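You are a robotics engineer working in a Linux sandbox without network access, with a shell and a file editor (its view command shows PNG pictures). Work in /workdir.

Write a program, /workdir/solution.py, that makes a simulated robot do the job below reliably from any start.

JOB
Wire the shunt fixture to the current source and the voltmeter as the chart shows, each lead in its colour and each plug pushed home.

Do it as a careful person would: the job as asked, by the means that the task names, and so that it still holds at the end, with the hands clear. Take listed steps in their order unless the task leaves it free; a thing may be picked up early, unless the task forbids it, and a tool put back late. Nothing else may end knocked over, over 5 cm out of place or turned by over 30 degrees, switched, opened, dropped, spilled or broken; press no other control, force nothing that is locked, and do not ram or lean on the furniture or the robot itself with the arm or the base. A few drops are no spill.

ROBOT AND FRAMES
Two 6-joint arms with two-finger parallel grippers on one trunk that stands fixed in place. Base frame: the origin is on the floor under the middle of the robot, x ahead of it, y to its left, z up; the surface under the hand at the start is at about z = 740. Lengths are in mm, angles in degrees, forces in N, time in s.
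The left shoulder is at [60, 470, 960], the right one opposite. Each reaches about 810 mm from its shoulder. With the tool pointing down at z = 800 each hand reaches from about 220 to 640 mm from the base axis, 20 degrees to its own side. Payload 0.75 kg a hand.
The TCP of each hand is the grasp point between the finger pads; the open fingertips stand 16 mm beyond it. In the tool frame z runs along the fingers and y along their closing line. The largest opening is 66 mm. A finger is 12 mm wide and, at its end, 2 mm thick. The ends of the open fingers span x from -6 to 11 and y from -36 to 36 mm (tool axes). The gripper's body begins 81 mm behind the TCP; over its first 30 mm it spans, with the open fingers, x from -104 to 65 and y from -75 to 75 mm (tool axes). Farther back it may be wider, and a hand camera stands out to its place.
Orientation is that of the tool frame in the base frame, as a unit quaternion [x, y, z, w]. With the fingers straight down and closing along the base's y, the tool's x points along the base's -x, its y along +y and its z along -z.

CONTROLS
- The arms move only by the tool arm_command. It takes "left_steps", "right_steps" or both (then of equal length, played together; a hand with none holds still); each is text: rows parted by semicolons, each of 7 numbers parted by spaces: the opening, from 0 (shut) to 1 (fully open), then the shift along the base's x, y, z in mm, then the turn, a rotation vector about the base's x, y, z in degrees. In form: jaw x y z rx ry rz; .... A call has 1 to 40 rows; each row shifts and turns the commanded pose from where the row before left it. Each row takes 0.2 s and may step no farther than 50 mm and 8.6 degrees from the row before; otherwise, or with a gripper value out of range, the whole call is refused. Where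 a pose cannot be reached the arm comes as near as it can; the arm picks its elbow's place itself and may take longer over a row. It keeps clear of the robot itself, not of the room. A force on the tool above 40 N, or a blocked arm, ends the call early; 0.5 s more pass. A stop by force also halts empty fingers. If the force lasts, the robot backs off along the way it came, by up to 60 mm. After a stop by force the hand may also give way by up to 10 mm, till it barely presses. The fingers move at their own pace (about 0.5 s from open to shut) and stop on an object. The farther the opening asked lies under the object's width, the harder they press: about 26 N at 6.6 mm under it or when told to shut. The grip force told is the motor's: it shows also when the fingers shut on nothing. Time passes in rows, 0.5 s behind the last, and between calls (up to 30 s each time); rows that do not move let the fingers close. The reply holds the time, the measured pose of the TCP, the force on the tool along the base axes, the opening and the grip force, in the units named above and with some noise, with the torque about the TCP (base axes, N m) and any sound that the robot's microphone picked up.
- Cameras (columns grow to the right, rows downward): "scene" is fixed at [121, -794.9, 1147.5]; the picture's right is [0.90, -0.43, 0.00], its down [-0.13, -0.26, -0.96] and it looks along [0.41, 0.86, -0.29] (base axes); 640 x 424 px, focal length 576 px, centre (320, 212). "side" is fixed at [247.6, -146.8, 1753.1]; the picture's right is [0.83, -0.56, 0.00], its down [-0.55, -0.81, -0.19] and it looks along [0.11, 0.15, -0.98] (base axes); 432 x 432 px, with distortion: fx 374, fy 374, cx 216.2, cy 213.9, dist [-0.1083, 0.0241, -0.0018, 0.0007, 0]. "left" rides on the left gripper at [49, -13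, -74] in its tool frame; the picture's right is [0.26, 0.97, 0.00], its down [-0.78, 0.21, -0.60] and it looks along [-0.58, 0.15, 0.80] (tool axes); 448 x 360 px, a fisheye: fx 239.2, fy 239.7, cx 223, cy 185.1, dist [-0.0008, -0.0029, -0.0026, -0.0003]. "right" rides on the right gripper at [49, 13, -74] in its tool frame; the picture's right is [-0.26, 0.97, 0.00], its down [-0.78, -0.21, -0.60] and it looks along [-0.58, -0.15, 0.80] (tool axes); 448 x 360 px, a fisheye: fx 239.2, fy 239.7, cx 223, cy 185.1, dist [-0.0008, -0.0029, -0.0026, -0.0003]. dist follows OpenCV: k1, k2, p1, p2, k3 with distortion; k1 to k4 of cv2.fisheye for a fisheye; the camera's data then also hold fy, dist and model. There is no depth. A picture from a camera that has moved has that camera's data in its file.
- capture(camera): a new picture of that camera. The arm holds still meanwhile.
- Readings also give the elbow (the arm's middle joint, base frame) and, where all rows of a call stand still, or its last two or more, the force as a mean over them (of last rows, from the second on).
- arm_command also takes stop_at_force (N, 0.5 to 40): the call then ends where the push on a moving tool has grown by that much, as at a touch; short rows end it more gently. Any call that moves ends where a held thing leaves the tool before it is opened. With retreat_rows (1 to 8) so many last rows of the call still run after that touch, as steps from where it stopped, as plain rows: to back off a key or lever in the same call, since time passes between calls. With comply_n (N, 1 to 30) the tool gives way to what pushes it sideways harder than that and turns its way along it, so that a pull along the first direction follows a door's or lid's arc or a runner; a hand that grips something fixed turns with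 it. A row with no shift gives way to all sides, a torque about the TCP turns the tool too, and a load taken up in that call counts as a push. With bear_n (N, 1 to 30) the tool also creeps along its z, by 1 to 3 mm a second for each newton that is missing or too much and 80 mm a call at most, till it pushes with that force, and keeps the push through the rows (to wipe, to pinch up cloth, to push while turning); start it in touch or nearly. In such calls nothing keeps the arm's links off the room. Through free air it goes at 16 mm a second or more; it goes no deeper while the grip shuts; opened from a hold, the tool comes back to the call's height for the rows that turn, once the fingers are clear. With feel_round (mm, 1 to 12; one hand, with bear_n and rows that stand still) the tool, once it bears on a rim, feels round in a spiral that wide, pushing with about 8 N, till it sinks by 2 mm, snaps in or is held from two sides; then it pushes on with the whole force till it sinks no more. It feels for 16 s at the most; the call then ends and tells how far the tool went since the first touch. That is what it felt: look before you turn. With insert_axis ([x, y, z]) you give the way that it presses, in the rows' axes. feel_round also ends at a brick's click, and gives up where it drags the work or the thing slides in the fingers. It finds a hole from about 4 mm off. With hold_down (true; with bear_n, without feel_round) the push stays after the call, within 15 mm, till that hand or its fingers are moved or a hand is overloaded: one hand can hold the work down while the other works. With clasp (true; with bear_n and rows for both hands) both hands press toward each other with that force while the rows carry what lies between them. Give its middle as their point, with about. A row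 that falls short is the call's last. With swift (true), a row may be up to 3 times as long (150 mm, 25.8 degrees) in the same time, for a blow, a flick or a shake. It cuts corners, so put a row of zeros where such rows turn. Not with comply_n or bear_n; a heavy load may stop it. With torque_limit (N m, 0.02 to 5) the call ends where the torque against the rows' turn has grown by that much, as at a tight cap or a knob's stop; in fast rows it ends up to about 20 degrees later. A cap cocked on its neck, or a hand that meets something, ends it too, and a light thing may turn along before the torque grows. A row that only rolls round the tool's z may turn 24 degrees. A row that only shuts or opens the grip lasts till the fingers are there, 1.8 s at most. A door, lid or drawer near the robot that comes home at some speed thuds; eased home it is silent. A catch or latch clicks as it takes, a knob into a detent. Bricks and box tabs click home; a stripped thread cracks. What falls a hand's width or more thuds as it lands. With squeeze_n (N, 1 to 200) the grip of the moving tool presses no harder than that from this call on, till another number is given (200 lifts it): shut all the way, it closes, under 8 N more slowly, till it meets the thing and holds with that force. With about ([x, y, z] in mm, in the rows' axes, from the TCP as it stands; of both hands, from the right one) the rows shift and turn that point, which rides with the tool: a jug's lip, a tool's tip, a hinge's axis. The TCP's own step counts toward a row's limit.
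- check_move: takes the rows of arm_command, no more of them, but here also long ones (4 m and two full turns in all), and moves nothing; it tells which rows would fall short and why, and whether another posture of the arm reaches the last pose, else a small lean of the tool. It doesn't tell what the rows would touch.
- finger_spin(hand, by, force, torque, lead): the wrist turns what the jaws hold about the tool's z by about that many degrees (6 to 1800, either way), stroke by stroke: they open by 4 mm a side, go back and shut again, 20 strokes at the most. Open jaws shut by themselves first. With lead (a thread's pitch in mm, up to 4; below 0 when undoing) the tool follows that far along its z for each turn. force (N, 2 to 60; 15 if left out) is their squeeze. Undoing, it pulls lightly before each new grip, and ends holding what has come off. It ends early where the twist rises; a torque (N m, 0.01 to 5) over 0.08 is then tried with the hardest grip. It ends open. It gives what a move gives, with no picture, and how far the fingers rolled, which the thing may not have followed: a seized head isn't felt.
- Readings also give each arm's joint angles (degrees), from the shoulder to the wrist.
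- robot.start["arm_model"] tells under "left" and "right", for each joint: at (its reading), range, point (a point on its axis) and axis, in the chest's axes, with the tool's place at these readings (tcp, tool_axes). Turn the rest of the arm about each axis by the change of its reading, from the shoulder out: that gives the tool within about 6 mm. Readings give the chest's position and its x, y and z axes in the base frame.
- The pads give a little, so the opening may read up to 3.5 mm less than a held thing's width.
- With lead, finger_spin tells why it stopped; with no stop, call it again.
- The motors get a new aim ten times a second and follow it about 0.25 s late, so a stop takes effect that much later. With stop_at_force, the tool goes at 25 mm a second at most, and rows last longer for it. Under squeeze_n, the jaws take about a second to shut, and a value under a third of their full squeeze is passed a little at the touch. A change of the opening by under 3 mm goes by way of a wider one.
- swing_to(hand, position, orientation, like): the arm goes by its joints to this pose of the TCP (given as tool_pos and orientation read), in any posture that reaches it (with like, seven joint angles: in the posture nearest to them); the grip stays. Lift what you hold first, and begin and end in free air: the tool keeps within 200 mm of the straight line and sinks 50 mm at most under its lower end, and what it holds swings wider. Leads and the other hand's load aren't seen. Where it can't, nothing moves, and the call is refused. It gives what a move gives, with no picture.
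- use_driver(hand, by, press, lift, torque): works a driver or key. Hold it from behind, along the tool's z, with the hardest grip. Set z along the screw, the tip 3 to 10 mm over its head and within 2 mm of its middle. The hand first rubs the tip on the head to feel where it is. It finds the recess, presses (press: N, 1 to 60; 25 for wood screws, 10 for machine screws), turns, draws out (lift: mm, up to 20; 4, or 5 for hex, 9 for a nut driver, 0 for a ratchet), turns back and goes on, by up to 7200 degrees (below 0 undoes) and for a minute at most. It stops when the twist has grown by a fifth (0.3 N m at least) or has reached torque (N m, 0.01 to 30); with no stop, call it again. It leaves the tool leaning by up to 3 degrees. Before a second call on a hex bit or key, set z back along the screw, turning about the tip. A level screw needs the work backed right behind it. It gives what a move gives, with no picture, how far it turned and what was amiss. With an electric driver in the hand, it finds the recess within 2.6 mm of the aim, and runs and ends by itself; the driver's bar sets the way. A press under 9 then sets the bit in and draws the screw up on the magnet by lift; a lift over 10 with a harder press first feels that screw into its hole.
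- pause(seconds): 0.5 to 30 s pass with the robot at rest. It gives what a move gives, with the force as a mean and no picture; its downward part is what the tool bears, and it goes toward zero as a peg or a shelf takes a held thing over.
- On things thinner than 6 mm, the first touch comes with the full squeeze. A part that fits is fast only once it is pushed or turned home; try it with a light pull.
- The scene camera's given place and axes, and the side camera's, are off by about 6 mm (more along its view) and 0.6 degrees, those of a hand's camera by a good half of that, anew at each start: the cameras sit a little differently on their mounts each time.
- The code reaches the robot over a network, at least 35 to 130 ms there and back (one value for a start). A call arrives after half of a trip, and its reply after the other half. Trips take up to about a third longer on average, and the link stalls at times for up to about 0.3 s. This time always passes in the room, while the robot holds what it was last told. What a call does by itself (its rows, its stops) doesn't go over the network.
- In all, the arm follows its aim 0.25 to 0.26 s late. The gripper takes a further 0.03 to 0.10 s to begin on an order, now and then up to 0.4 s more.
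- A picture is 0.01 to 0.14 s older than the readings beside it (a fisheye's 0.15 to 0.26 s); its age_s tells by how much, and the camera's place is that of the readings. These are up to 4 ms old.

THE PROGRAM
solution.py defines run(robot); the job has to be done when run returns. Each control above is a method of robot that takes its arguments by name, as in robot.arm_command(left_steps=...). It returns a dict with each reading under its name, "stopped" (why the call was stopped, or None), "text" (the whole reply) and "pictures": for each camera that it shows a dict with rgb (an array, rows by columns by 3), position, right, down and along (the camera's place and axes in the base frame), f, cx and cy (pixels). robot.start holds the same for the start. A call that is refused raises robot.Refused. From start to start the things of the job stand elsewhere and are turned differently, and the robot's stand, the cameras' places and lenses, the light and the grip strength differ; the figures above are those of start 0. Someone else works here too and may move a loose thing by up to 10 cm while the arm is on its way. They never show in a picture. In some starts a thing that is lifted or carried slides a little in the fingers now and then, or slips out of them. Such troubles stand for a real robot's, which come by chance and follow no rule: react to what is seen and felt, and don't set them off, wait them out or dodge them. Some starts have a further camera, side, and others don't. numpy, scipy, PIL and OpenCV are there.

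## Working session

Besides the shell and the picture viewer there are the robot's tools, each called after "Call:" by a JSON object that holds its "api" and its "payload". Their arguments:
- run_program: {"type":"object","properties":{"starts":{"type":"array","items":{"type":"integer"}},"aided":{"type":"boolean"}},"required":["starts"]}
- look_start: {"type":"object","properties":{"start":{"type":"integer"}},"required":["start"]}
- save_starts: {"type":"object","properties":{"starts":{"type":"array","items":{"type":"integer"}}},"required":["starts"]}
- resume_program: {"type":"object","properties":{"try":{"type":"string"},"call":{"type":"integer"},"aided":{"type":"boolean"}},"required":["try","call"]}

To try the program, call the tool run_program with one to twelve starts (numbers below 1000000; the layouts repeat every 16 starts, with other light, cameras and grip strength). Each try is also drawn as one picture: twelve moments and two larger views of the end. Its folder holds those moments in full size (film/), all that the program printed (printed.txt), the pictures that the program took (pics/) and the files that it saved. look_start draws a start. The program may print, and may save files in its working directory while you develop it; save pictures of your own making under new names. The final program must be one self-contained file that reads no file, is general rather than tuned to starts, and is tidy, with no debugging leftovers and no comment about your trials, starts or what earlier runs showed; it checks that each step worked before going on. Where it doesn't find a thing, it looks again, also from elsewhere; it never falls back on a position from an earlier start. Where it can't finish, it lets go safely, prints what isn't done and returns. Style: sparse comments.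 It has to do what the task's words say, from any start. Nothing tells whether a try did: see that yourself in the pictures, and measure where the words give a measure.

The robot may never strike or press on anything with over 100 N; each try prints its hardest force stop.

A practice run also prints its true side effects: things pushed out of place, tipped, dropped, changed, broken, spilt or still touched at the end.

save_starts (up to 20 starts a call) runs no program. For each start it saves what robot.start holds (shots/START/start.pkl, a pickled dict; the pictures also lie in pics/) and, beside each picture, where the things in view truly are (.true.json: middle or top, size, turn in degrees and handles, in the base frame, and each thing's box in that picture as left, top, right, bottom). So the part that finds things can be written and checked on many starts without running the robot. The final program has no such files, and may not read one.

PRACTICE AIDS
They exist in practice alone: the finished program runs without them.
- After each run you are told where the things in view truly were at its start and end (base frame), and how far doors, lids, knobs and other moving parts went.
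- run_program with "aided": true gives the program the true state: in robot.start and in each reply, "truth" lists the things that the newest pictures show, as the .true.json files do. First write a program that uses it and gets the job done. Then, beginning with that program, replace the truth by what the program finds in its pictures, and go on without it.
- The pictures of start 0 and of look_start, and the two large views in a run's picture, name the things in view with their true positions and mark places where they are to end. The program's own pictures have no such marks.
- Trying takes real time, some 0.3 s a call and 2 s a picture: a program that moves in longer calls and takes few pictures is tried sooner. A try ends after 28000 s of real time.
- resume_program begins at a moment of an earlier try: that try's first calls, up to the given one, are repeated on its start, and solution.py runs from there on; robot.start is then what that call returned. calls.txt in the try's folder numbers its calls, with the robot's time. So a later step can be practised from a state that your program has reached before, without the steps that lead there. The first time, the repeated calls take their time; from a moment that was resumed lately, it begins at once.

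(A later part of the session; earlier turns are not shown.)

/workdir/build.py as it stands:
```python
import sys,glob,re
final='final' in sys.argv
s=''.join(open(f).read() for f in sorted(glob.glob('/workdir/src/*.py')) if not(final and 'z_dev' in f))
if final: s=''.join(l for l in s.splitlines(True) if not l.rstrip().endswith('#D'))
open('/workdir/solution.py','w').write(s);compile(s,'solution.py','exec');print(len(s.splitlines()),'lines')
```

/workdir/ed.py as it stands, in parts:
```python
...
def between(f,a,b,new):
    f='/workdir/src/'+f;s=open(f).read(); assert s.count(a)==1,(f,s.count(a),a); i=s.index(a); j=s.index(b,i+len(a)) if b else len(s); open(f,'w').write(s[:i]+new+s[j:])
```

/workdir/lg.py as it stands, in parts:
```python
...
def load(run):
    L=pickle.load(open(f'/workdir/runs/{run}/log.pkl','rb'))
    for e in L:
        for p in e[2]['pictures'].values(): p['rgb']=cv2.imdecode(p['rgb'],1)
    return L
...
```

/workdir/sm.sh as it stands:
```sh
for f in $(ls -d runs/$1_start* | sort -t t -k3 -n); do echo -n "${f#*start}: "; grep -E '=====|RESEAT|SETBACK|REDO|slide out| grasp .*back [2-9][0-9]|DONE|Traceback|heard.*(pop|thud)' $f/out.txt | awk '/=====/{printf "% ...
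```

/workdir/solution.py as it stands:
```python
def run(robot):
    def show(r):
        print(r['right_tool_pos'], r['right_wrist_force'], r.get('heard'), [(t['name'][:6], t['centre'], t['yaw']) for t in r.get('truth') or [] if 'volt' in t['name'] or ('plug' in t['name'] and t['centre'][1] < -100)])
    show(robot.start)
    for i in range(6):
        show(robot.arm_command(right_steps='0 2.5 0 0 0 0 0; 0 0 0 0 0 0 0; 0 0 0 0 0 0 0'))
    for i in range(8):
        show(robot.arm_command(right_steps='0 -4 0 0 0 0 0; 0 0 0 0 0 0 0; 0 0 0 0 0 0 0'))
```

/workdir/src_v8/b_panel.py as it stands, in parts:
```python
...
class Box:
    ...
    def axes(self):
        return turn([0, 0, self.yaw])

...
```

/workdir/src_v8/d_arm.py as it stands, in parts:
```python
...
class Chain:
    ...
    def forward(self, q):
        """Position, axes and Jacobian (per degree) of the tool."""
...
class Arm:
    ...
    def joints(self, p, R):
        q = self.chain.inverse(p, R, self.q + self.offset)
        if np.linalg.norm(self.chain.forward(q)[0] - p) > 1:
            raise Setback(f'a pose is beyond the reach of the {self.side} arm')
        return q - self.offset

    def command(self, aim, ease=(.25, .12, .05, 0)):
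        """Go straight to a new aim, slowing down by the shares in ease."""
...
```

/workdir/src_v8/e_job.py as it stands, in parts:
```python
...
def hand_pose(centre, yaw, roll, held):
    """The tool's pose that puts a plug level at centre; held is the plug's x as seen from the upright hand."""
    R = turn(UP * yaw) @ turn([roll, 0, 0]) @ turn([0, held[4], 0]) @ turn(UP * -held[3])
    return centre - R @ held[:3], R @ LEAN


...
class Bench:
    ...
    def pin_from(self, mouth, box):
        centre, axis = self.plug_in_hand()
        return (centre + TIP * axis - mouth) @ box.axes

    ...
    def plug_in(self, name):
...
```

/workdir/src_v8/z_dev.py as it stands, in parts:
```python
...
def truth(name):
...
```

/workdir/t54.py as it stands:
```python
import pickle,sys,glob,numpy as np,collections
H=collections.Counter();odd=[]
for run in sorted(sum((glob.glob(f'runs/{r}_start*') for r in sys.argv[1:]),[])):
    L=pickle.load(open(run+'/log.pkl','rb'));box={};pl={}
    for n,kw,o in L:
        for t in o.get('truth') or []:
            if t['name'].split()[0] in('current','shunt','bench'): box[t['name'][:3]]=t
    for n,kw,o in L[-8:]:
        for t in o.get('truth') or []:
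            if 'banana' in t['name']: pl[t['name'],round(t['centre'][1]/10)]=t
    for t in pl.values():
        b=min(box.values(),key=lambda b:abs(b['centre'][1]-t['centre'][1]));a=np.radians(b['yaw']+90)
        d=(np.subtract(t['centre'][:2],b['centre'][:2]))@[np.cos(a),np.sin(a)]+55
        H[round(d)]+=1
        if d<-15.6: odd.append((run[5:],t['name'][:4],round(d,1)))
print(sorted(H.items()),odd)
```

Call:
{"api": "resume_program", "payload": {"try": "018_start34", "call": 472, "aided": true}}

```text
start 34: the program ran to its end; ended at 940 s after 14 calls; force stops 0; side effects: sw yellow lead b is still touched; picture: runs/019_start34/film.png
truly, at the start (base frame, mm): red patch lead middle [286.0, -66.0, 743.0]; red banana plug middle [403.0, -57.0, 746.0], turned -97.0 degrees; red banana plug middle [397.0, -104.0, 746.0], turned -97.0 degrees; black patch lead middle [318.0, 150.0, 743.0]; black banana plug middle [422.0, 210.0, 746.0], turned -67.0 degrees; black banana plug middle [432.0, 165.0, 746.0], turned -70.0 degrees; yellow patch lead middle [269.0, -153.0, 743.0]; yellow banana plug middle [385.0, -170.0, 746.0], turned -110.0 degrees; yellow banana plug middle [368.0, -215.0, 746.0], turned -110.0 degrees; blue patch lead middle [300.0, 63.0, 745.0]; blue banana plug middle [421.0, 71.0, 746.0], turned 97.0 degrees; blue banana plug middle [403.0, 43.0, 747.0], turned 70.0 degrees; brass thumb nut middle [365.0, 287.0, 750.0], turned -90.0 degrees; bench voltmeter middle [543.0, -168.0, 787.0], turned -93.0 degrees; brass thumb nut middle [420.0, 287.0, 750.0], turned -90.0 degrees; current source middle [553.0, 145.0, 787.0], turned -90.0 degrees
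truly, at the end (base frame, mm): red patch lead middle [356.0, 30.0, 750.0]; red banana plug middle [482.0, 107.0, 776.0], turned -90.0 degrees; red banana plug middle [382.0, -132.0, 746.0], turned -173.0 degrees; black patch lead middle [334.0, 7.0, 750.0]; black banana plug middle [367.0, 155.0, 746.0], turned -41.0 degrees; black banana plug middle [474.0, -77.0, 751.0], turned -113.0 degrees; yellow patch lead middle [365.0, -65.0, 753.0]; yellow banana plug middle [479.0, 3.0, 746.0], turned -79.0 degrees; yellow banana plug middle [475.0, -129.0, 776.0], turned -91.0 degrees; blue patch lead middle [387.0, -90.0, 759.0]; blue banana plug middle [502.0, -39.0, 776.0], turned 97.0 degrees; blue banana plug middle [469.0, -166.0, 776.0], turned 87.0 degrees; bench voltmeter middle [543.0, -169.0, 787.0], turned -92.0 degrees; shunt fixture middle [570.0, -11.0, 797.0], turned -82.0 degrees; brass thumb nut middle [365.0, 287.0, 750.0], turned -90.0 degrees; steel pillar middle [380.0, 340.0, 752.0], turned -90.0 degrees
 ('blue b', [470.0, -162.0, 776.0], 85.0), ('bench ', [544.0, -167.0, 787.0], -94.0)]
[474.7, -137.0, 785.7] [-22.0, -8.9, 2.3] None [('red ba', [382.0, -132.0, 746.0], -173.0), ('yellow', [479.0, -124.0, 776.0], -94.0), ('blue b', [470.0, -160.0, 775.0], 84.0), ('bench ', [545.0, -167.0, 787.0], -95.0)]
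[476.6, -135.7, 785.7] [-22.7, -7.5, 3.0] None [('red ba', [382.0, -132.0, 746.0], -173.0), ('yellow', [481.0, -122.0, 776.0], -94.0), ('blue b', [472.0, -159.0, 775.0], 83.0), ('bench ', [546.0, -167.0, 787.0], -96.0)]
[477.8, -134.7, 785.2] [-23.7, -8.5, 3.8] None [('red ba', [382.0, -132.0, 746.0], -173.0), ('yellow', [482.0, -122.0, 776.0], -94.0), ('blue b', [473.0, -158.0, 775.0], 83.0), ('bench ', [546.0, -166.0, 787.0], -96.0)]
[478.0, -134.7, 785.1] [-10.3, 2.4, 4.1] None [('red ba', [382.0, -132.0, 746.0], -173.0), ('yellow', [482.0, -121.0, 776.0], -94.0), ('blue b', [473.0, -157.0, 775.0], 83.0), ('bench ', [546.0, -166.0, 787.0], -97.0)]
[478.1, -135.3, 785.1] [-2.3, 7.5, 1.2] None [('red ba', [382.0, -132.0, 746.0], -173.0), ('yellow', [482.0, -122.0, 776.0], -94.0), ('blue b', [473.0, -157.0, 775.0], 83.0), ('bench ', [546.0, -166.0, 787.0], -97.0)]
[478.0, -136.1, 785.0] [2.4, 11.2, -1.4] None [('red ba', [382.0, -132.0, 746.0], -173.0), ('yellow', [482.0, -122.0, 775.0], -94.0), ('blue b', [473.0, -157.0, 775.0], 83.0), ('bench ', [546.0, -166.0, 787.0], -97.0)]
[477.7, -136.9, 784.9] [8.6, 14.3, -4.9] None [('red ba', [382.0, -132.0, 746.0], -173.0), ('yellow', [482.0, -122.0, 775.0], -93.0), ('blue b', [473.0, -157.0, 775.0], 83.0), ('bench ', [546.0, -166.0, 787.0], -97.0)]
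[477.0, -138.3, 785.0] [11.0, 16.4, -6.8] None [('red ba', [382.0, -132.0, 746.0], -173.0), ('yellow', [481.0, -123.0, 775.0], -92.0), ('blue b', [472.0, -159.0, 775.0], 83.0), ('bench ', [546.0, -167.0, 787.0], -96.0)]
[475.0, -140.6, 785.1] [8.9, 16.5, -4.7] None [('red ba', [382.0, -132.0, 746.0], -173.0), ('yellow', [479.0, -125.0, 776.0], -91.0), ('blue b', [471.0, -161.0, 775.0], 85.0), ('bench ', [545.0, -167.0, 787.0], -94.0)]
[472.8, -142.8, 785.1] [10.5, 14.1, -5.3] None [('red ba', [382.0, -132.0, 746.0], -173.0), ('yellow', [477.0, -127.0, 776.0], -91.0), ('blue b', [470.0, -164.0, 775.0], 86.0), ('bench ', [544.0, -168.0, 787.0], -93.0)]
[470.7, -144.7, 785.2] [12.2, 14.8, -7.4] None [('red ba', [382.0, -132.0, 746.0], -173.0), ('yellow', [475.0, -129.0, 776.0], -91.0), ('blue b', [469.0, -166.0, 775.0], 87.0), ('bench ', [543.0, -169.0, 787.0], -92.0)]
```

```bash
cd /workdir && python3 build.py >/dev/null; cat > t56.py <<'EOF'
import re,glob,sys,numpy as np,collections
rows=[]
for f in sorted(sum((glob.glob(f'runs/{r}_start*/out.txt') for r in sys.argv[1:]),[])):
    last=None; name=None; prev=None
    for l in open(f):
        m=re.match(r'(\d+) ===== (\w+)',l)
        if m: name=m.group(2)
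        m=re.match(r'(\d+) push (\d+) ([\d.]+) \[\s*([-\d.]+).*?T \[\s*([-\d.]+).*box \[([\d.]+), ([-\d.]+)\](.*)',l)
        if m:
            if 'snap' in m.group(8): last=(float(m.group(3)),float(m.group(4)),float(m.group(5)),prev)
            prev=float(m.group(4))
        m=re.match(r'(\d+) check (\w+) \[\s*([-\d.]+).*?\] ([\d.]+) T \[\s*([-\d.]+)',l)
        if m and last:
            rows.append((name,*last,float(m.group(3)),float(m.group(5)))); last=None
print(len(rows))
by=collections.defaultdict(list)
for r in rows: by[r[1]].append(r)
for k in sorted(by):
    v=by[k]; nb=[r[5] for r in v if r[0] not in('D','MINUS')]
    print('force',k,len(v),'reached %.1f±%.1f'%(np.mean([r[2] for r in v]),np.std([r[2] for r in v])),'T %.2f'%np.mean([r[6] for r in v]),'check %.2f±%.2f'%(np.mean(nb),np.std(nb)))
for lo,hi in((0,13),(13,13.5),(13.5,14),(14,14.5),(14.5,15),(15,16),(16,30)):
    v=[r for r in rows if lo<=r[2]<hi]
    if v: print('reached',lo,hi,len(v),'T %.2f'%np.mean([r[6] for r in v]),'check %.2f'%np.mean([r[5] for r in v if r[0] not in('D','MINUS')] or [0]), sorted(collections.Counter(round(r[6]) for r in v).items()))
EOF
python3 t56.py 016 017 018
```

```text
287
force 7.5 9 reached 12.7±1.0 T -14.93 check -1.02±0.49
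force 9.5 222 reached 14.4±0.7 T -14.25 check 0.28±0.66
force 11.0 49 reached 14.8±0.9 T -14.35 check 0.06±0.54
force 12.5 7 reached 15.6±1.2 T -14.73 check 0.50±0.43
reached 0 13 11 T -14.57 check -0.80 [(-15, 6), (-14, 5)]
reached 13 13.5 19 T -14.79 check -0.60 [(-16, 1), (-15, 12), (-14, 6)]
reached 13.5 14 47 T -14.56 check -0.11 [(-16, 2), (-15, 21), (-14, 24)]
reached 14 14.5 68 T -14.25 check 0.17 [(-15, 17), (-14, 49), (-13, 2)]
reached 14.5 15 77 T -14.17 check 0.36 [(-15, 14), (-14, 60), (-13, 3)]
reached 15 16 57 T -14.11 check 0.82 [(-16, 1), (-15, 6), (-14, 46), (-13, 4)]
reached 16 30 8 T -14.20 check 0.75 [(-15, 2), (-14, 6)]
```

```bash
cd /workdir && cat > /tmp/e.py <<'EOF'
from ed import *
between('e_job.py', "    def push(self, name, mouth, roll, stages):", "    def plug_in(self, name):", '''    def bear(self, box, mouth, roll, depth, force):
        """Aim the pin at a depth in its socket, giving the soft joints the lead that the force takes up."""
        arm, inward = self.arm, box.axes[:, 0]
        goal = arm.joints(*hand_pose(mouth + (depth - TIP) * inward, box.yaw, roll, self.held))
        jacobian = arm.chain.forward(goal)[2]
        play = np.clip(np.linalg.solve(jacobian, np.r_[inward, 0, 0, 0]) / .02, -1, 1) * arm.PLAY
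        give = np.degrees(jacobian[:3].T @ inward) / 1000 / arm.STIFFNESS
        arm.command(goal + play + give * force)

    def push(self, name, mouth, roll, stages):
        """Press the plug in until it snaps, and then on to its stop; tell whether the pin went in."""
        arm, box = self.arm, self.box_of[name]
        arm.heard = ''
        self.snapped.discard(name)
        for depth, force in stages:
            self.bear(box, mouth, roll, depth, force)
            reached, *aside = self.pin_from(mouth, box)
            missed = depth > 4 and (reached < 5 or np.hypot(*aside) > 5)
            say('push', depth, force, self.pin_from(mouth, box), truth(name), arm.heard)  #D
            if 'snap' in arm.heard or reached > 18 or missed:
                break
        if 'snap' in arm.heard:
            self.snapped.add(name)
            self.bear(box, mouth, roll, 14, max(force + 1.5, 10.5))
            say('bottom', self.pin_from(mouth, box), truth(name))  #D
        arm.command(arm.q)
        return name in self.snapped or not missed

''')
EOF
PYTHONPATH=. python3 /tmp/e.py && python3 build.py && grep -n -A3 "def plug_in(" src/e_job.py && cat ed.py bx.py
```

```text
1691 lines
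671:    def plug_in(self, name):
672-        arm, box = self.arm, self.box_of[name]
673-        for _ in range(3):
674-            aimed = self.approach(name)
def sub(f,a,b):
    f='/workdir/src/'+f;s=open(f).read(); assert s.count(a)==1,(f,s.count(a),a); open(f,'w').write(s.replace(a,b))
def between(f,a,b,new):
    f='/workdir/src/'+f;s=open(f).read(); assert s.count(a)==1,(f,s.count(a),a); i=s.index(a); j=s.index(b,i+len(a)) if b else len(s); open(f,'w').write(s[:i]+new+s[j:])
import pickle,sys,glob,numpy as np
for run in sorted(glob.glob(f'runs/{sys.argv[1]}_start*')):
    L=pickle.load(open(run+'/log.pkl','rb'));last={};out=[]
    for i,(n,kw,o) in enumerate(L):
        for t in o.get('truth') or []:
            if t['name'].split()[0] in('current','shunt','bench'):
                v=np.r_[t['centre'][:2],t['yaw']];k=t['name'][:3]
                if k in last and np.abs(v-last[k]).max()>2.5: out.append('%d:%s%s'%(i,k,(v-last[k]).astype(int).tolist()))
                last[k]=v
    print(run[9:],*out)
```

Call:
{"api": "run_program", "payload": {"starts": [32,33,35,40,43,44,45,46,47,86,87,68], "aided": true}}

```text
start 32: the program ran to its end; ended at 1022 s after 517 calls; force stops 0; side effects: none; picture: runs/020_start32/film.png
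truly, at the start (base frame, mm): red patch lead middle [325.0, -21.0, 747.0]; red banana plug middle [426.0, -59.0, 747.0], turned 75.0 degrees; red banana plug middle [423.0, -87.0, 746.0], turned 54.0 degrees; black patch lead middle [329.0, 148.0, 743.0]; black banana plug middle [446.0, 165.0, 746.0], turned -94.0 degrees; black banana plug middle [443.0, 117.0, 746.0], turned -94.0 degrees; yellow patch lead middle [295.0, -201.0, 743.0]; yellow banana plug middle [412.0, -185.0, 746.0], turned -94.0 degrees; yellow banana plug middle [408.0, -233.0, 746.0], turned -94.0 degrees; blue patch lead middle [332.0, 6.0, 744.0]; blue banana plug middle [448.0, 34.0, 746.0], turned -88.0 degrees; blue banana plug middle [447.0, -14.0, 746.0], turned -91.0 degrees; brass thumb nut middle [365.0, 287.0, 750.0], turned -90.0 degrees; brass thumb nut middle [420.0, 287.0, 750.0], turned -90.0 degrees; current source middle [554.0, 153.0, 787.0], turned -86.0 degrees; steel pillar middle [380.0, 340.0, 752.0], turned -90.0 degrees
truly, at the end (base frame, mm): red patch lead middle [380.0, 51.0, 758.0]; red banana plug middle [488.0, 110.0, 776.0], turned -86.0 degrees; red banana plug middle [485.0, 47.0, 776.0], turned -90.0 degrees; black patch lead middle [388.0, 47.0, 758.0]; black banana plug middle [485.0, 148.0, 776.0], turned -86.0 degrees; black banana plug middle [484.0, -66.0, 776.0], turned -91.0 degrees; yellow patch lead middle [374.0, -59.0, 762.0]; yellow banana plug middle [484.0, 9.0, 776.0], turned -90.0 degrees; yellow banana plug middle [485.0, -133.0, 776.0], turned -89.0 degrees; blue patch lead middle [386.0, -68.0, 760.0]; blue banana plug middle [484.0, -29.0, 776.0], turned -90.0 degrees; blue banana plug middle [485.0, -171.0, 776.0], turned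 -90.0 degrees; brass thumb nut middle [365.0, 287.0, 750.0], turned -90.0 degrees; steel pillar middle [380.0, 340.0, 752.0], turned -90.0 degrees; brass thumb nut middle [420.0, 287.0, 750.0], turned -90.0 degrees; steel pillar middle [430.0, 340.0, 752.0], turned -90.0 degrees
All eight plugs are home.

start 33: the program ran to its end; ended at 1099 s after 543 calls; force stops 0; side effects: none; picture: runs/020_start33/film.png
truly, at the start (base frame, mm): red patch lead middle [313.0, -40.0, 745.0]; red banana plug middle [430.0, -49.0, 746.0], turned -107.0 degrees; red banana plug middle [418.0, -94.0, 746.0], turned -105.0 degrees; black patch lead middle [294.0, 112.0, 743.0]; black banana plug middle [379.0, 194.0, 746.0], turned -58.0 degrees; black banana plug middle [404.0, 154.0, 746.0], turned -58.0 degrees; yellow patch lead middle [230.0, -181.0, 743.0]; yellow banana plug middle [332.0, -123.0, 746.0], turned -72.0 degrees; yellow banana plug middle [347.0, -168.0, 746.0], turned -72.0 degrees; blue patch lead middle [292.0, 2.0, 743.0]; blue banana plug middle [399.0, 58.0, 746.0], turned -68.0 degrees; blue banana plug middle [394.0, 41.0, 746.0], turned -59.0 degrees; current source middle [548.0, 155.0, 787.0], turned -82.0 degrees; brass thumb nut middle [365.0, 287.0, 750.0], turned -90.0 degrees; bench voltmeter middle [553.0, -165.0, 787.0], turned -90.0 degrees; brass thumb nut middle [420.0, 287.0, 750.0], turned -90.0 degrees
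truly, at the end (base frame, mm): red patch lead middle [371.0, 75.0, 760.0]; red banana plug middle [486.0, 107.0, 776.0], turned -81.0 degrees; red banana plug middle [484.0, 47.0, 776.0], turned -90.0 degrees; black patch lead middle [380.0, 32.0, 760.0]; black banana plug middle [480.0, 144.0, 776.0], turned -81.0 degrees; black banana plug middle [484.0, -67.0, 776.0], turned -90.0 degrees; yellow patch lead middle [375.0, -56.0, 758.0]; yellow banana plug middle [484.0, 9.0, 776.0], turned -90.0 degrees; yellow banana plug middle [486.0, -125.0, 776.0], turned -91.0 degrees; blue patch lead middle [374.0, -95.0, 760.0]; blue banana plug middle [484.0, -29.0, 776.0], turned -90.0 degrees; blue banana plug middle [485.0, -163.0, 776.0], turned -92.0 degrees; brass thumb nut middle [365.0, 287.0, 750.0], turned -90.0 degrees; steel pillar middle [380.0, 340.0, 752.0], turned -90.0 degrees; brass thumb nut middle [420.0, 287.0, 750.0], turned -90.0 degrees; red test board middle [310.0, 410.0, 748.0], turned -94.0 degrees
All eight plugs are home.

start 35: the program ran to its end; ended at 984 s after 499 calls; force stops 0; side effects: none; picture: runs/020_start35/film.png
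truly, at the start (base frame, mm): red patch lead middle [294.0, -80.0, 743.0]; red banana plug middle [402.0, -34.0, 746.0], turned -79.0 degrees; red banana plug middle [412.0, -81.0, 746.0], turned -79.0 degrees; black patch lead middle [284.0, 187.0, 743.0]; black banana plug middle [401.0, 181.0, 746.0], turned -105.0 degrees; black banana plug middle [389.0, 134.0, 746.0], turned -105.0 degrees; yellow patch lead middle [328.0, -200.0, 743.0]; yellow banana plug middle [445.0, -184.0, 746.0], turned -94.0 degrees; yellow banana plug middle [441.0, -232.0, 746.0], turned -94.0 degrees; blue patch lead middle [290.0, 80.0, 743.0]; blue banana plug middle [406.0, 60.0, 746.0], turned -112.0 degrees; blue banana plug middle [388.0, 15.0, 746.0], turned -112.0 degrees; bench voltmeter middle [553.0, -165.0, 787.0], turned -90.0 degrees; shunt fixture middle [553.0, -10.0, 797.0], turned -90.0 degrees; brass thumb nut middle [365.0, 287.0, 750.0], turned -90.0 degrees; brass thumb nut middle [420.0, 287.0, 750.0], turned -90.0 degrees
truly, at the end (base frame, mm): red patch lead middle [391.0, 34.0, 764.0]; red banana plug middle [483.0, 114.0, 776.0], turned -90.0 degrees; red banana plug middle [484.0, 47.0, 776.0], turned -90.0 degrees; black patch lead middle [386.0, 31.0, 760.0]; black banana plug middle [483.0, 152.0, 776.0], turned -90.0 degrees; black banana plug middle [484.0, -67.0, 776.0], turned -90.0 degrees; yellow patch lead middle [374.0, -57.0, 757.0]; yellow banana plug middle [484.0, 9.0, 776.0], turned -90.0 degrees; yellow banana plug middle [485.0, -126.0, 776.0], turned -91.0 degrees; blue patch lead middle [375.0, -86.0, 759.0]; blue banana plug middle [484.0, -29.0, 776.0], turned -90.0 degrees; blue banana plug middle [485.0, -164.0, 776.0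], turned -91.0 degrees; brass thumb nut middle [365.0, 287.0, 750.0], turned -90.0 degrees; steel pillar middle [380.0, 340.0, 752.0], turned -90.0 degrees; brass thumb nut middle [420.0, 287.0, 750.0], turned -90.0 degrees; steel pillar middle [430.0, 340.0, 752.0], turned -90.0 degrees
All eight plugs are home.

start 40: the program ran to its end; ended at 1006 s after 497 calls; force stops 0; side effects: none; picture: runs/020_start40/film.png
truly, at the start (base frame, mm): red patch lead middle [298.0, -66.0, 743.0]; red banana plug middle [410.0, -30.0, 746.0], turned -83.0 degrees; red banana plug middle [416.0, -77.0, 746.0], turned -84.0 degrees; black patch lead middle [294.0, 213.0, 743.0]; black banana plug middle [410.0, 172.0, 746.0], turned -114.0 degrees; black banana plug middle [377.0, 142.0, 746.0], turned -118.0 degrees; yellow patch lead middle [303.0, -143.0, 743.0]; yellow banana plug middle [421.0, -148.0, 746.0], turned -106.0 degrees; yellow banana plug middle [407.0, -194.0, 746.0], turned -106.0 degrees; blue patch lead middle [328.0, 95.0, 743.0]; blue banana plug middle [443.0, 76.0, 746.0], turned -110.0 degrees; blue banana plug middle [428.0, 30.0, 746.0], turned -113.0 degrees; brass thumb nut middle [365.0, 287.0, 750.0], turned -90.0 degrees; bench voltmeter middle [547.0, -171.0, 787.0], turned -87.0 degrees; current source middle [553.0, 145.0, 787.0], turned -90.0 degrees; brass thumb nut middle [420.0, 287.0, 750.0], turned -90.0 degrees
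truly, at the end (base frame, mm): red patch lead middle [371.0, 79.0, 758.0]; red banana plug middle [484.0, 107.0, 776.0], turned -90.0 degrees; red banana plug middle [484.0, 47.0, 776.0], turned -90.0 degrees; black patch lead middle [384.0, 37.0, 759.0]; black banana plug middle [484.0, 145.0, 776.0], turned -90.0 degrees; black banana plug middle [484.0, -67.0, 776.0], turned -90.0 degrees; yellow patch lead middle [372.0, -61.0, 757.0]; yellow banana plug middle [484.0, 9.0, 776.0], turned -90.0 degrees; yellow banana plug middle [478.0, -134.0, 776.0], turned -89.0 degrees; blue patch lead middle [372.0, -99.0, 760.0]; blue banana plug middle [484.0, -29.0, 776.0], turned -90.0 degrees; blue banana plug middle [479.0, -171.0, 776.0], turned -89.0 degrees; brass thumb nut middle [365.0, 287.0, 750.0], turned -90.0 degrees; steel pillar middle [380.0, 340.0, 752.0], turned -90.0 degrees; brass thumb nut middle [420.0, 287.0, 750.0], turned -90.0 degrees; steel pillar middle [430.0, 340.0, 752.0], turned -90.0 degrees
All eight plugs are home.

start 43: the program ran to its end; ended at 1004 s after 494 calls; force stops 0; side effects: none; picture: runs/020_start43/film.png
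truly, at the start (base frame, mm): red patch lead middle [321.0, -34.0, 743.0]; red banana plug middle [438.0, -12.0, 746.0], turned -92.0 degrees; red banana plug middle [435.0, -60.0, 746.0], turned -92.0 degrees; black patch lead middle [320.0, 128.0, 743.0]; black banana plug middle [404.0, 211.0, 746.0], turned -57.0 degrees; black banana plug middle [430.0, 170.0, 746.0], turned -57.0 degrees; yellow patch lead middle [315.0, -157.0, 743.0]; yellow banana plug middle [428.0, -123.0, 746.0], turned -85.0 degrees; yellow banana plug middle [432.0, -171.0, 746.0], turned -85.0 degrees; blue patch lead middle [299.0, 40.0, 743.0]; blue banana plug middle [405.0, 93.0, 746.0], turned -74.0 degrees; blue banana plug middle [417.0, 46.0, 746.0], turned -74.0 degrees; brass thumb nut middle [365.0, 287.0, 750.0], turned -90.0 degrees; brass thumb nut middle [420.0, 287.0, 750.0], turned -90.0 degrees; current source middle [549.0, 152.0, 787.0], turned -85.0 degrees; bench voltmeter middle [553.0, -165.0, 787.0], turned -90.0 degrees
truly, at the end (base frame, mm): red patch lead middle [390.0, 49.0, 763.0]; red banana plug middle [483.0, 108.0, 776.0], turned -85.0 degrees; red banana plug middle [485.0, 48.0, 776.0], turned -91.0 degrees; black patch lead middle [381.0, 39.0, 758.0]; black banana plug middle [480.0, 146.0, 776.0], turned -86.0 degrees; black banana plug middle [484.0, -66.0, 776.0], turned -91.0 degrees; yellow patch lead middle [375.0, -59.0, 759.0]; yellow banana plug middle [485.0, 10.0, 776.0], turned -90.0 degrees; yellow banana plug middle [485.0, -126.0, 776.0], turned -91.0 degrees; blue patch lead middle [385.0, -65.0, 757.0]; blue banana plug middle [484.0, -28.0, 776.0], turned -91.0 degrees; blue banana plug middle [484.0, -164.0, 776.0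], turned -91.0 degrees; brass thumb nut middle [365.0, 287.0, 750.0], turned -90.0 degrees; steel pillar middle [380.0, 340.0, 752.0], turned -90.0 degrees; brass thumb nut middle [420.0, 287.0, 750.0], turned -90.0 degrees; red test board middle [310.0, 410.0, 748.0], turned -94.0 degrees
All eight plugs are home.

start 44: the program ran to its end; ended at 1179 s after 574 calls; force stops 0; side effects: none; picture: runs/020_start44/film.png
truly, at the start (base frame, mm): red patch lead middle [292.0, -50.0, 743.0]; red banana plug middle [409.0, -48.0, 746.0], turned -101.0 degrees; red banana plug middle [400.0, -95.0, 746.0], turned -101.0 degrees; black patch lead middle [315.0, 126.0, 743.0]; black banana plug middle [408.0, 200.0, 746.0], turned -63.0 degrees; black banana plug middle [428.0, 156.0, 746.0], turned -64.0 degrees; yellow patch lead middle [249.0, -176.0, 743.0]; yellow banana plug middle [363.0, -147.0, 746.0], turned -88.0 degrees; yellow banana plug middle [365.0, -195.0, 746.0], turned -88.0 degrees; blue patch lead middle [314.0, 3.0, 746.0]; blue banana plug middle [416.0, 52.0, 746.0], turned 120.0 degrees; blue banana plug middle [425.0, 26.0, 747.0], turned 99.0 degrees; brass thumb nut middle [365.0, 287.0, 750.0], turned -90.0 degrees; current source middle [553.0, 145.0, 787.0], turned -90.0 degrees; brass thumb nut middle [420.0, 287.0, 750.0], turned -90.0 degrees; bench voltmeter middle [567.0, -169.0, 787.0], turned -89.0 degrees
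truly, at the end (base frame, mm): red patch lead middle [370.0, 74.0, 760.0]; red banana plug middle [484.0, 107.0, 776.0], turned -90.0 degrees; red banana plug middle [484.0, 47.0, 776.0], turned -90.0 degrees; black patch lead middle [387.0, 22.0, 760.0]; black banana plug middle [484.0, 145.0, 776.0], turned -89.0 degrees; black banana plug middle [484.0, -67.0, 776.0], turned -90.0 degrees; yellow patch lead middle [381.0, -64.0, 761.0]; yellow banana plug middle [484.0, 9.0, 776.0], turned -90.0 degrees; yellow banana plug middle [498.0, -132.0, 776.0], turned -90.0 degrees; blue patch lead middle [400.0, -86.0, 761.0]; blue banana plug middle [484.0, -29.0, 776.0], turned 90.0 degrees; blue banana plug middle [498.0, -169.0, 776.0], turned 89.0 degrees; brass thumb nut middle [365.0, 287.0, 750.0], turned -90.0 degrees; steel pillar middle [380.0, 340.0, 752.0], turned -90.0 degrees; brass thumb nut middle [420.0, 287.0, 750.0], turned -90.0 degrees; red test board middle [310.0, 410.0, 748.0], turned -94.0 degrees
Trying again: the blue plug is not where it was, or out of reach
Trying again: the fingers did not close on the lead alone
All eight plugs are home.

start 45: the program ran to its end; ended at 973 s after 490 calls; force stops 0; side effects: none; picture: runs/020_start45/film.png
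truly, at the start (base frame, mm): red patch lead middle [290.0, -36.0, 743.0]; red banana plug middle [408.0, -29.0, 746.0], turned -98.0 degrees; red banana plug middle [401.0, -77.0, 746.0], turned -98.0 degrees; black patch lead middle [267.0, 152.0, 743.0]; black banana plug middle [379.0, 188.0, 746.0], turned -84.0 degrees; black banana plug middle [384.0, 140.0, 746.0], turned -84.0 degrees; yellow patch lead middle [288.0, -137.0, 743.0]; yellow banana plug middle [401.0, -169.0, 746.0], turned -118.0 degrees; yellow banana plug middle [378.0, -211.0, 746.0], turned -118.0 degrees; blue patch lead middle [263.0, 54.0, 743.0]; blue banana plug middle [381.0, 56.0, 746.0], turned -101.0 degrees; blue banana plug middle [372.0, 9.0, 746.0], turned -101.0 degrees; brass thumb nut middle [365.0, 287.0, 750.0], turned -90.0 degrees; current source middle [553.0, 145.0, 787.0], turned -90.0 degrees; brass thumb nut middle [420.0, 287.0, 750.0], turned -90.0 degrees; shunt fixture middle [553.0, -10.0, 797.0], turned -90.0 degrees
truly, at the end (base frame, mm): red patch lead middle [371.0, 75.0, 758.0]; red banana plug middle [484.0, 107.0, 776.0], turned -90.0 degrees; red banana plug middle [484.0, 47.0, 776.0], turned -90.0 degrees; black patch lead middle [382.0, 37.0, 763.0]; black banana plug middle [484.0, 145.0, 776.0], turned -90.0 degrees; black banana plug middle [484.0, -67.0, 776.0], turned -90.0 degrees; yellow patch lead middle [379.0, -60.0, 761.0]; yellow banana plug middle [484.0, 9.0, 776.0], turned -90.0 degrees; yellow banana plug middle [497.0, -127.0, 776.0], turned -91.0 degrees; blue patch lead middle [379.0, -99.0, 758.0]; blue banana plug middle [484.0, -29.0, 776.0], turned -90.0 degrees; blue banana plug middle [496.0, -165.0, 776.0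], turned -92.0 degrees; brass thumb nut middle [365.0, 287.0, 750.0], turned -90.0 degrees; steel pillar middle [380.0, 340.0, 752.0], turned -90.0 degrees; brass thumb nut middle [420.0, 287.0, 750.0], turned -90.0 degrees; red test board middle [310.0, 410.0, 748.0], turned -94.0 degrees
All eight plugs are home.

start 46: the program ran to its end; ended at 1086 s after 523 calls; force stops 0; side effects: none; picture: runs/020_start46/film.png
truly, at the start (base frame, mm): red patch lead middle [285.0, -148.0, 743.0]; red banana plug middle [388.0, -92.0, 746.0], turned -73.0 degrees; red banana plug middle [402.0, -138.0, 746.0], turned -73.0 degrees; black patch lead middle [266.0, 88.0, 743.0]; black banana plug middle [370.0, 143.0, 746.0], turned -74.0 degrees; black banana plug middle [383.0, 96.0, 746.0], turned -74.0 degrees; yellow patch lead middle [283.0, -225.0, 743.0]; yellow banana plug middle [398.0, -203.0, 746.0], turned -91.0 degrees; yellow banana plug middle [397.0, -251.0, 746.0], turned -91.0 degrees; blue patch lead middle [328.0, 8.0, 743.0]; blue banana plug middle [446.0, 15.0, 746.0], turned -99.0 degrees; blue banana plug middle [439.0, -33.0, 746.0], turned -99.0 degrees; bench voltmeter middle [558.0, -220.0, 787.0], turned -95.0 degrees; shunt fixture middle [553.0, -60.0, 797.0], turned -90.0 degrees; brass thumb nut middle [365.0, 237.0, 750.0], turned -90.0 degrees; brass thumb nut middle [420.0, 237.0, 750.0], turned -90.0 degrees
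truly, at the end (base frame, mm): red patch lead middle [371.0, 29.0, 757.0]; red banana plug middle [484.0, 57.0, 776.0], turned -90.0 degrees; red banana plug middle [484.0, -3.0, 776.0], turned -90.0 degrees; black patch lead middle [382.0, -12.0, 763.0]; black banana plug middle [484.0, 95.0, 776.0], turned -90.0 degrees; black banana plug middle [484.0, -117.0, 776.0], turned -91.0 degrees; yellow patch lead middle [381.0, -113.0, 757.0]; yellow banana plug middle [484.0, -41.0, 776.0], turned -90.0 degrees; yellow banana plug middle [496.0, -174.0, 776.0], turned -96.0 degrees; blue patch lead middle [377.0, -145.0, 759.0]; blue banana plug middle [484.0, -79.0, 776.0], turned -90.0 degrees; blue banana plug middle [492.0, -211.0, 776.0], turned -96.0 degrees; brass thumb nut middle [365.0, 237.0, 750.0], turned -90.0 degrees; steel pillar middle [380.0, 290.0, 752.0], turned -90.0 degrees; red test board middle [310.0, 360.0, 748.0], turned -94.0 degrees; brass thumb nut middle [420.0, 237.0, 750.0], turned -90.0 degrees
All eight plugs are home.

start 47: the program ran to its end; ended at 1028 s after 511 calls; force stops 0; side effects: none; picture: runs/020_start47/film.png
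truly, at the start (base frame, mm): red patch lead middle [329.0, -58.0, 743.0]; red banana plug middle [440.0, -18.0, 746.0], turned -82.0 degrees; red banana plug middle [447.0, -65.0, 746.0], turned -82.0 degrees; black patch lead middle [327.0, 240.0, 743.0]; black banana plug middle [444.0, 227.0, 746.0], turned -108.0 degrees; black banana plug middle [429.0, 181.0, 746.0], turned -108.0 degrees; yellow patch lead middle [290.0, -160.0, 743.0]; yellow banana plug middle [408.0, -165.0, 746.0], turned -104.0 degrees; yellow banana plug middle [396.0, -211.0, 746.0], turned -104.0 degrees; blue patch lead middle [270.0, 62.0, 743.0]; blue banana plug middle [386.0, 81.0, 746.0], turned -93.0 degrees; blue banana plug middle [384.0, 33.0, 746.0], turned -93.0 degrees; current source middle [553.0, 145.0, 787.0], turned -90.0 degrees; brass thumb nut middle [365.0, 287.0, 750.0], turned -90.0 degrees; shunt fixture middle [553.0, -10.0, 797.0], turned -90.0 degrees; brass thumb nut middle [420.0, 287.0, 750.0], turned -90.0 degrees
truly, at the end (base frame, mm): red patch lead middle [390.0, 32.0, 766.0]; red banana plug middle [484.0, 107.0, 776.0], turned -89.0 degrees; red banana plug middle [484.0, 47.0, 776.0], turned -90.0 degrees; black patch lead middle [385.0, 27.0, 762.0]; black banana plug middle [484.0, 145.0, 776.0], turned -90.0 degrees; black banana plug middle [484.0, -67.0, 776.0], turned -91.0 degrees; yellow patch lead middle [376.0, -56.0, 756.0]; yellow banana plug middle [484.0, 9.0, 776.0], turned -90.0 degrees; yellow banana plug middle [488.0, -126.0, 776.0], turned -94.0 degrees; blue patch lead middle [375.0, -85.0, 759.0]; blue banana plug middle [484.0, -29.0, 776.0], turned -90.0 degrees; blue banana plug middle [486.0, -164.0, 776.0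], turned -94.0 degrees; brass thumb nut middle [365.0, 287.0, 750.0], turned -90.0 degrees; steel pillar middle [380.0, 340.0, 752.0], turned -90.0 degrees; brass thumb nut middle [420.0, 287.0, 750.0], turned -90.0 degrees; red test board middle [310.0, 410.0, 748.0], turned -94.0 degrees
All eight plugs are home.

start 86: the program ran to its end; ended at 1017 s after 508 calls; force stops 0; side effects: none; picture: runs/020_start86/film.png
truly, at the start (base frame, mm): red patch lead middle [261.0, -40.0, 743.0]; red banana plug middle [375.0, -11.0, 746.0], turned -88.0 degrees; red banana plug middle [377.0, -59.0, 746.0], turned -88.0 degrees; black patch lead middle [225.0, 128.0, 742.0]; black banana plug middle [341.0, 146.0, 746.0], turned -93.0 degrees; black banana plug middle [339.0, 99.0, 746.0], turned -93.0 degrees; yellow patch lead middle [291.0, -146.0, 743.0]; yellow banana plug middle [405.0, -175.0, 746.0], turned -116.0 degrees; yellow banana plug middle [384.0, -218.0, 746.0], turned -116.0 degrees; blue patch lead middle [313.0, 65.0, 743.0]; blue banana plug middle [429.0, 90.0, 746.0], turned -91.0 degrees; blue banana plug middle [428.0, 42.0, 746.0], turned -91.0 degrees; bench voltmeter middle [553.0, -165.0, 787.0], turned -90.0 degrees; shunt fixture middle [553.0, -10.0, 797.0], turned -90.0 degrees; brass thumb nut middle [365.0, 287.0, 750.0], turned -90.0 degrees; brass thumb nut middle [420.0, 287.0, 750.0], turned -90.0 degrees
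truly, at the end (base frame, mm): red patch lead middle [378.0, 49.0, 758.0]; red banana plug middle [484.0, 107.0, 776.0], turned -90.0 degrees; red banana plug middle [484.0, 47.0, 776.0], turned -89.0 degrees; black patch lead middle [386.0, 45.0, 758.0]; black banana plug middle [484.0, 145.0, 776.0], turned -90.0 degrees; black banana plug middle [484.0, -67.0, 776.0], turned -91.0 degrees; yellow patch lead middle [373.0, -57.0, 763.0]; yellow banana plug middle [484.0, 9.0, 776.0], turned -90.0 degrees; yellow banana plug middle [484.0, -127.0, 776.0], turned -90.0 degrees; blue patch lead middle [383.0, -66.0, 760.0]; blue banana plug middle [484.0, -29.0, 776.0], turned -90.0 degrees; blue banana plug middle [484.0, -165.0, 776.0], turned -91.0 degrees; brass thumb nut middle [365.0, 287.0, 750.0], turned -90.0 degrees; steel pillar middle [380.0, 340.0, 752.0], turned -90.0 degrees; brass thumb nut middle [420.0, 287.0, 750.0], turned -90.0 degrees; steel pillar middle [430.0, 340.0, 752.0], turned -90.0 degrees
Trying again: something lies in the way of the fingers
All eight plugs are home.

start 87: the program ran to its end; ended at 1120 s after 552 calls; force stops 0; side effects: none; picture: runs/020_start87/film.png
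truly, at the start (base frame, mm): red patch lead middle [324.0, -110.0, 743.0]; red banana plug middle [434.0, -69.0, 746.0], turned -81.0 degrees; red banana plug middle [442.0, -116.0, 746.0], turned -81.0 degrees; black patch lead middle [270.0, 154.0, 743.0]; black banana plug middle [377.0, 202.0, 746.0], turned -78.0 degrees; black banana plug middle [387.0, 155.0, 746.0], turned -78.0 degrees; yellow patch lead middle [363.0, -211.0, 743.0]; yellow banana plug middle [467.0, -156.0, 746.0], turned -74.0 degrees; yellow banana plug middle [480.0, -202.0, 746.0], turned -74.0 degrees; blue patch lead middle [302.0, 42.0, 743.0]; blue banana plug middle [419.0, 30.0, 746.0], turned -108.0 degrees; blue banana plug middle [404.0, -16.0, 746.0], turned -108.0 degrees; brass thumb nut middle [365.0, 287.0, 750.0], turned -90.0 degrees; current source middle [537.0, 150.0, 787.0], turned -87.0 degrees; brass thumb nut middle [420.0, 287.0, 750.0], turned -90.0 degrees; steel pillar middle [380.0, 340.0, 752.0], turned -90.0 degrees
truly, at the end (base frame, mm): red patch lead middle [388.0, 25.0, 766.0]; red banana plug middle [471.0, 108.0, 776.0], turned -86.0 degrees; red banana plug middle [486.0, 44.0, 776.0], turned -87.0 degrees; black patch lead middle [382.0, 21.0, 761.0]; black banana plug middle [468.0, 146.0, 776.0], turned -87.0 degrees; black banana plug middle [491.0, -70.0, 776.0], turned -88.0 degrees; yellow patch lead middle [394.0, -73.0, 756.0]; yellow banana plug middle [488.0, 6.0, 776.0], turned -87.0 degrees; yellow banana plug middle [518.0, -130.0, 776.0], turned -91.0 degrees; blue patch lead middle [394.0, -98.0, 760.0]; blue banana plug middle [490.0, -32.0, 776.0], turned -88.0 degrees; blue banana plug middle [518.0, -168.0, 776.0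], turned -91.0 degrees; brass thumb nut middle [365.0, 287.0, 750.0], turned -90.0 degrees; steel pillar middle [380.0, 340.0, 752.0], turned -90.0 degrees; brass thumb nut middle [420.0, 287.0, 750.0], turned -90.0 degrees; red test board middle [310.0, 410.0, 748.0], turned -94.0 degrees
All eight plugs are home.

start 68: the program ran to its end; ended at 1172 s after 591 calls; force stops 0; side effects: none; picture: runs/020_start68/film.png
truly, at the start (base frame, mm): red patch lead middle [332.0, -68.0, 744.0]; red banana plug middle [448.0, -90.0, 746.0], turned -115.0 degrees; red banana plug middle [430.0, -131.0, 746.0], turned -113.0 degrees; black patch lead middle [314.0, 103.0, 743.0]; black banana plug middle [429.0, 126.0, 746.0], turned -91.0 degrees; black banana plug middle [428.0, 78.0, 746.0], turned -91.0 degrees; yellow patch lead middle [287.0, -204.0, 743.0]; yellow banana plug middle [404.0, -214.0, 746.0], turned -107.0 degrees; yellow banana plug middle [391.0, -260.0, 746.0], turned -107.0 degrees; blue patch lead middle [281.0, -70.0, 743.0]; blue banana plug middle [369.0, 8.0, 747.0], turned -62.0 degrees; blue banana plug middle [397.0, -38.0, 746.0], turned -64.0 degrees; current source middle [540.0, 97.0, 787.0], turned -88.0 degrees; brass thumb nut middle [365.0, 237.0, 750.0], turned -90.0 degrees; bench voltmeter middle [553.0, -215.0, 787.0], turned -90.0 degrees; brass thumb nut middle [420.0, 237.0, 750.0], turned -90.0 degrees
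truly, at the end (base frame, mm): red patch lead middle [394.0, -30.0, 764.0]; red banana plug middle [473.0, 57.0, 776.0], turned -87.0 degrees; red banana plug middle [486.0, -4.0, 776.0], turned -89.0 degrees; black patch lead middle [379.0, -22.0, 761.0]; black banana plug middle [471.0, 95.0, 775.0], turned -88.0 degrees; black banana plug middle [487.0, -118.0, 776.0], turned -90.0 degrees; yellow patch lead middle [376.0, -107.0, 756.0]; yellow banana plug middle [487.0, -42.0, 776.0], turned -89.0 degrees; yellow banana plug middle [484.0, -177.0, 776.0], turned -90.0 degrees; blue patch lead middle [399.0, -121.0, 767.0]; blue banana plug middle [484.0, -214.0, 776.0], turned -91.0 degrees; blue banana plug middle [487.0, -80.0, 776.0], turned -90.0 degrees; brass thumb nut middle [365.0, 237.0, 750.0], turned -90.0 degrees; steel pillar middle [380.0, 290.0, 752.0], turned -90.0 degrees; red test board middle [310.0, 360.0, 748.0], turned -94.0 degrees; brass thumb nut middle [420.0, 237.0, 750.0], turned -90.0 degrees
All eight plugs are home.
```

```bash
cd /workdir; cp -r src src_v9; python3 bx.py 020 | grep ":"; python3 t54.py 020; python3 t56.py 020 | head -5; bash sm.sh 020 | cut -c1-260 | grep -E "SETBACK|tug|RESEAT|REDO"; grep -h -E "SETBACK|FISH|SNAG" runs/020_start{44,86}/out.txt | cut -c1-200; python3 - <<'EOF'
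import pickle,glob,numpy as np
m=0
for f in sorted(glob.glob('/workdir/runs/020_start*/log.pkl')):
    L=pickle.load(open(f,'rb'))
    F=max(np.linalg.norm(o[s+'_wrist_force']) for _,_,o in L for s in('left','right'))
    first={};last={}
    for _,_,o in L:
        for t in o.get('truth') or []:
            if t['name'].split()[0] in('current','shunt','bench'):
                v=np.r_[t['centre'][:2],t['yaw']]; first.setdefault(t['name'][:3],v); last[t['name'][:3]]=v
    print(f[18:30],round(F,1),{k:(last[k]-first[k]).astype(int).tolist() for k in first})
EOF
```

```text
[(-15, 9), (-14, 81), (-13, 6)] []
96
force 7.5 2 reached 12.9±0.4 T -14.00 check -0.01±0.15
force 9.5 70 reached 14.5±0.6 T -14.00 check 0.57±0.47
force 11.0 22 reached 15.3±1.0 T -14.03 check 0.75±0.63
force 12.5 2 reached 15.9±0.5 T -14.50 check 0.64±0.11
44: 48:PLUS(ll) 97:A(ll) 148:D(lr) 235:MINUS(ll) 282:C(ll) [286 SETBACK] 295:C(ll) [tug51] [314 SETBACK] 326:C(ll) [tug66] 403:COM(rr) 451:B(rr) 507:VOLTS(rr) [571 DONE] 
46: 61:PLUS(rl) 141:A(rr) 187:B(rr) 238:VOLTS(rr) 286:COM(rr) [332 RESEAT] 357:C(rr) 406:D(rr) 458:MINUS(ll) [520 DONE] 
47: 47:PLUS(ll) 96:A(rr) 143:B(rr) 194:VOLTS(rr) 240:COM(rr) 295:C(rr) 346:D(lr) 431:MINUS(ll) [464 REDO] [508 DONE] 
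68: 60:PLUS(rl) 136:A(rr) [175 RESEAT] 203:B(rr) 257:VOLTS(rr) 305:COM(rr) 372:C(rr) 430:D(lr) 516:MINUS(ll) [588 DONE] 
86: 49:COM(rr) 102:C(rr) 149:D(rr) 208:MINUS(ll) 255:PLUS(ll) [269 SETBACK] 282:PLUS(ll) 339:A(ll) 394:B(rr) 447:VOLTS(rr) [506 DONE] 
286 SETBACK the blue plug is not where it was, or out of reach
314 SETBACK the fingers did not close on the lead alone
269 SETBACK something lies in the way of the fingersTraceback (most recent call last):
  File "<stdin>", line 5, in <module>
  File "<stdin>", line 5, in <genexpr>
KeyError: 'left_wrist_force'
```

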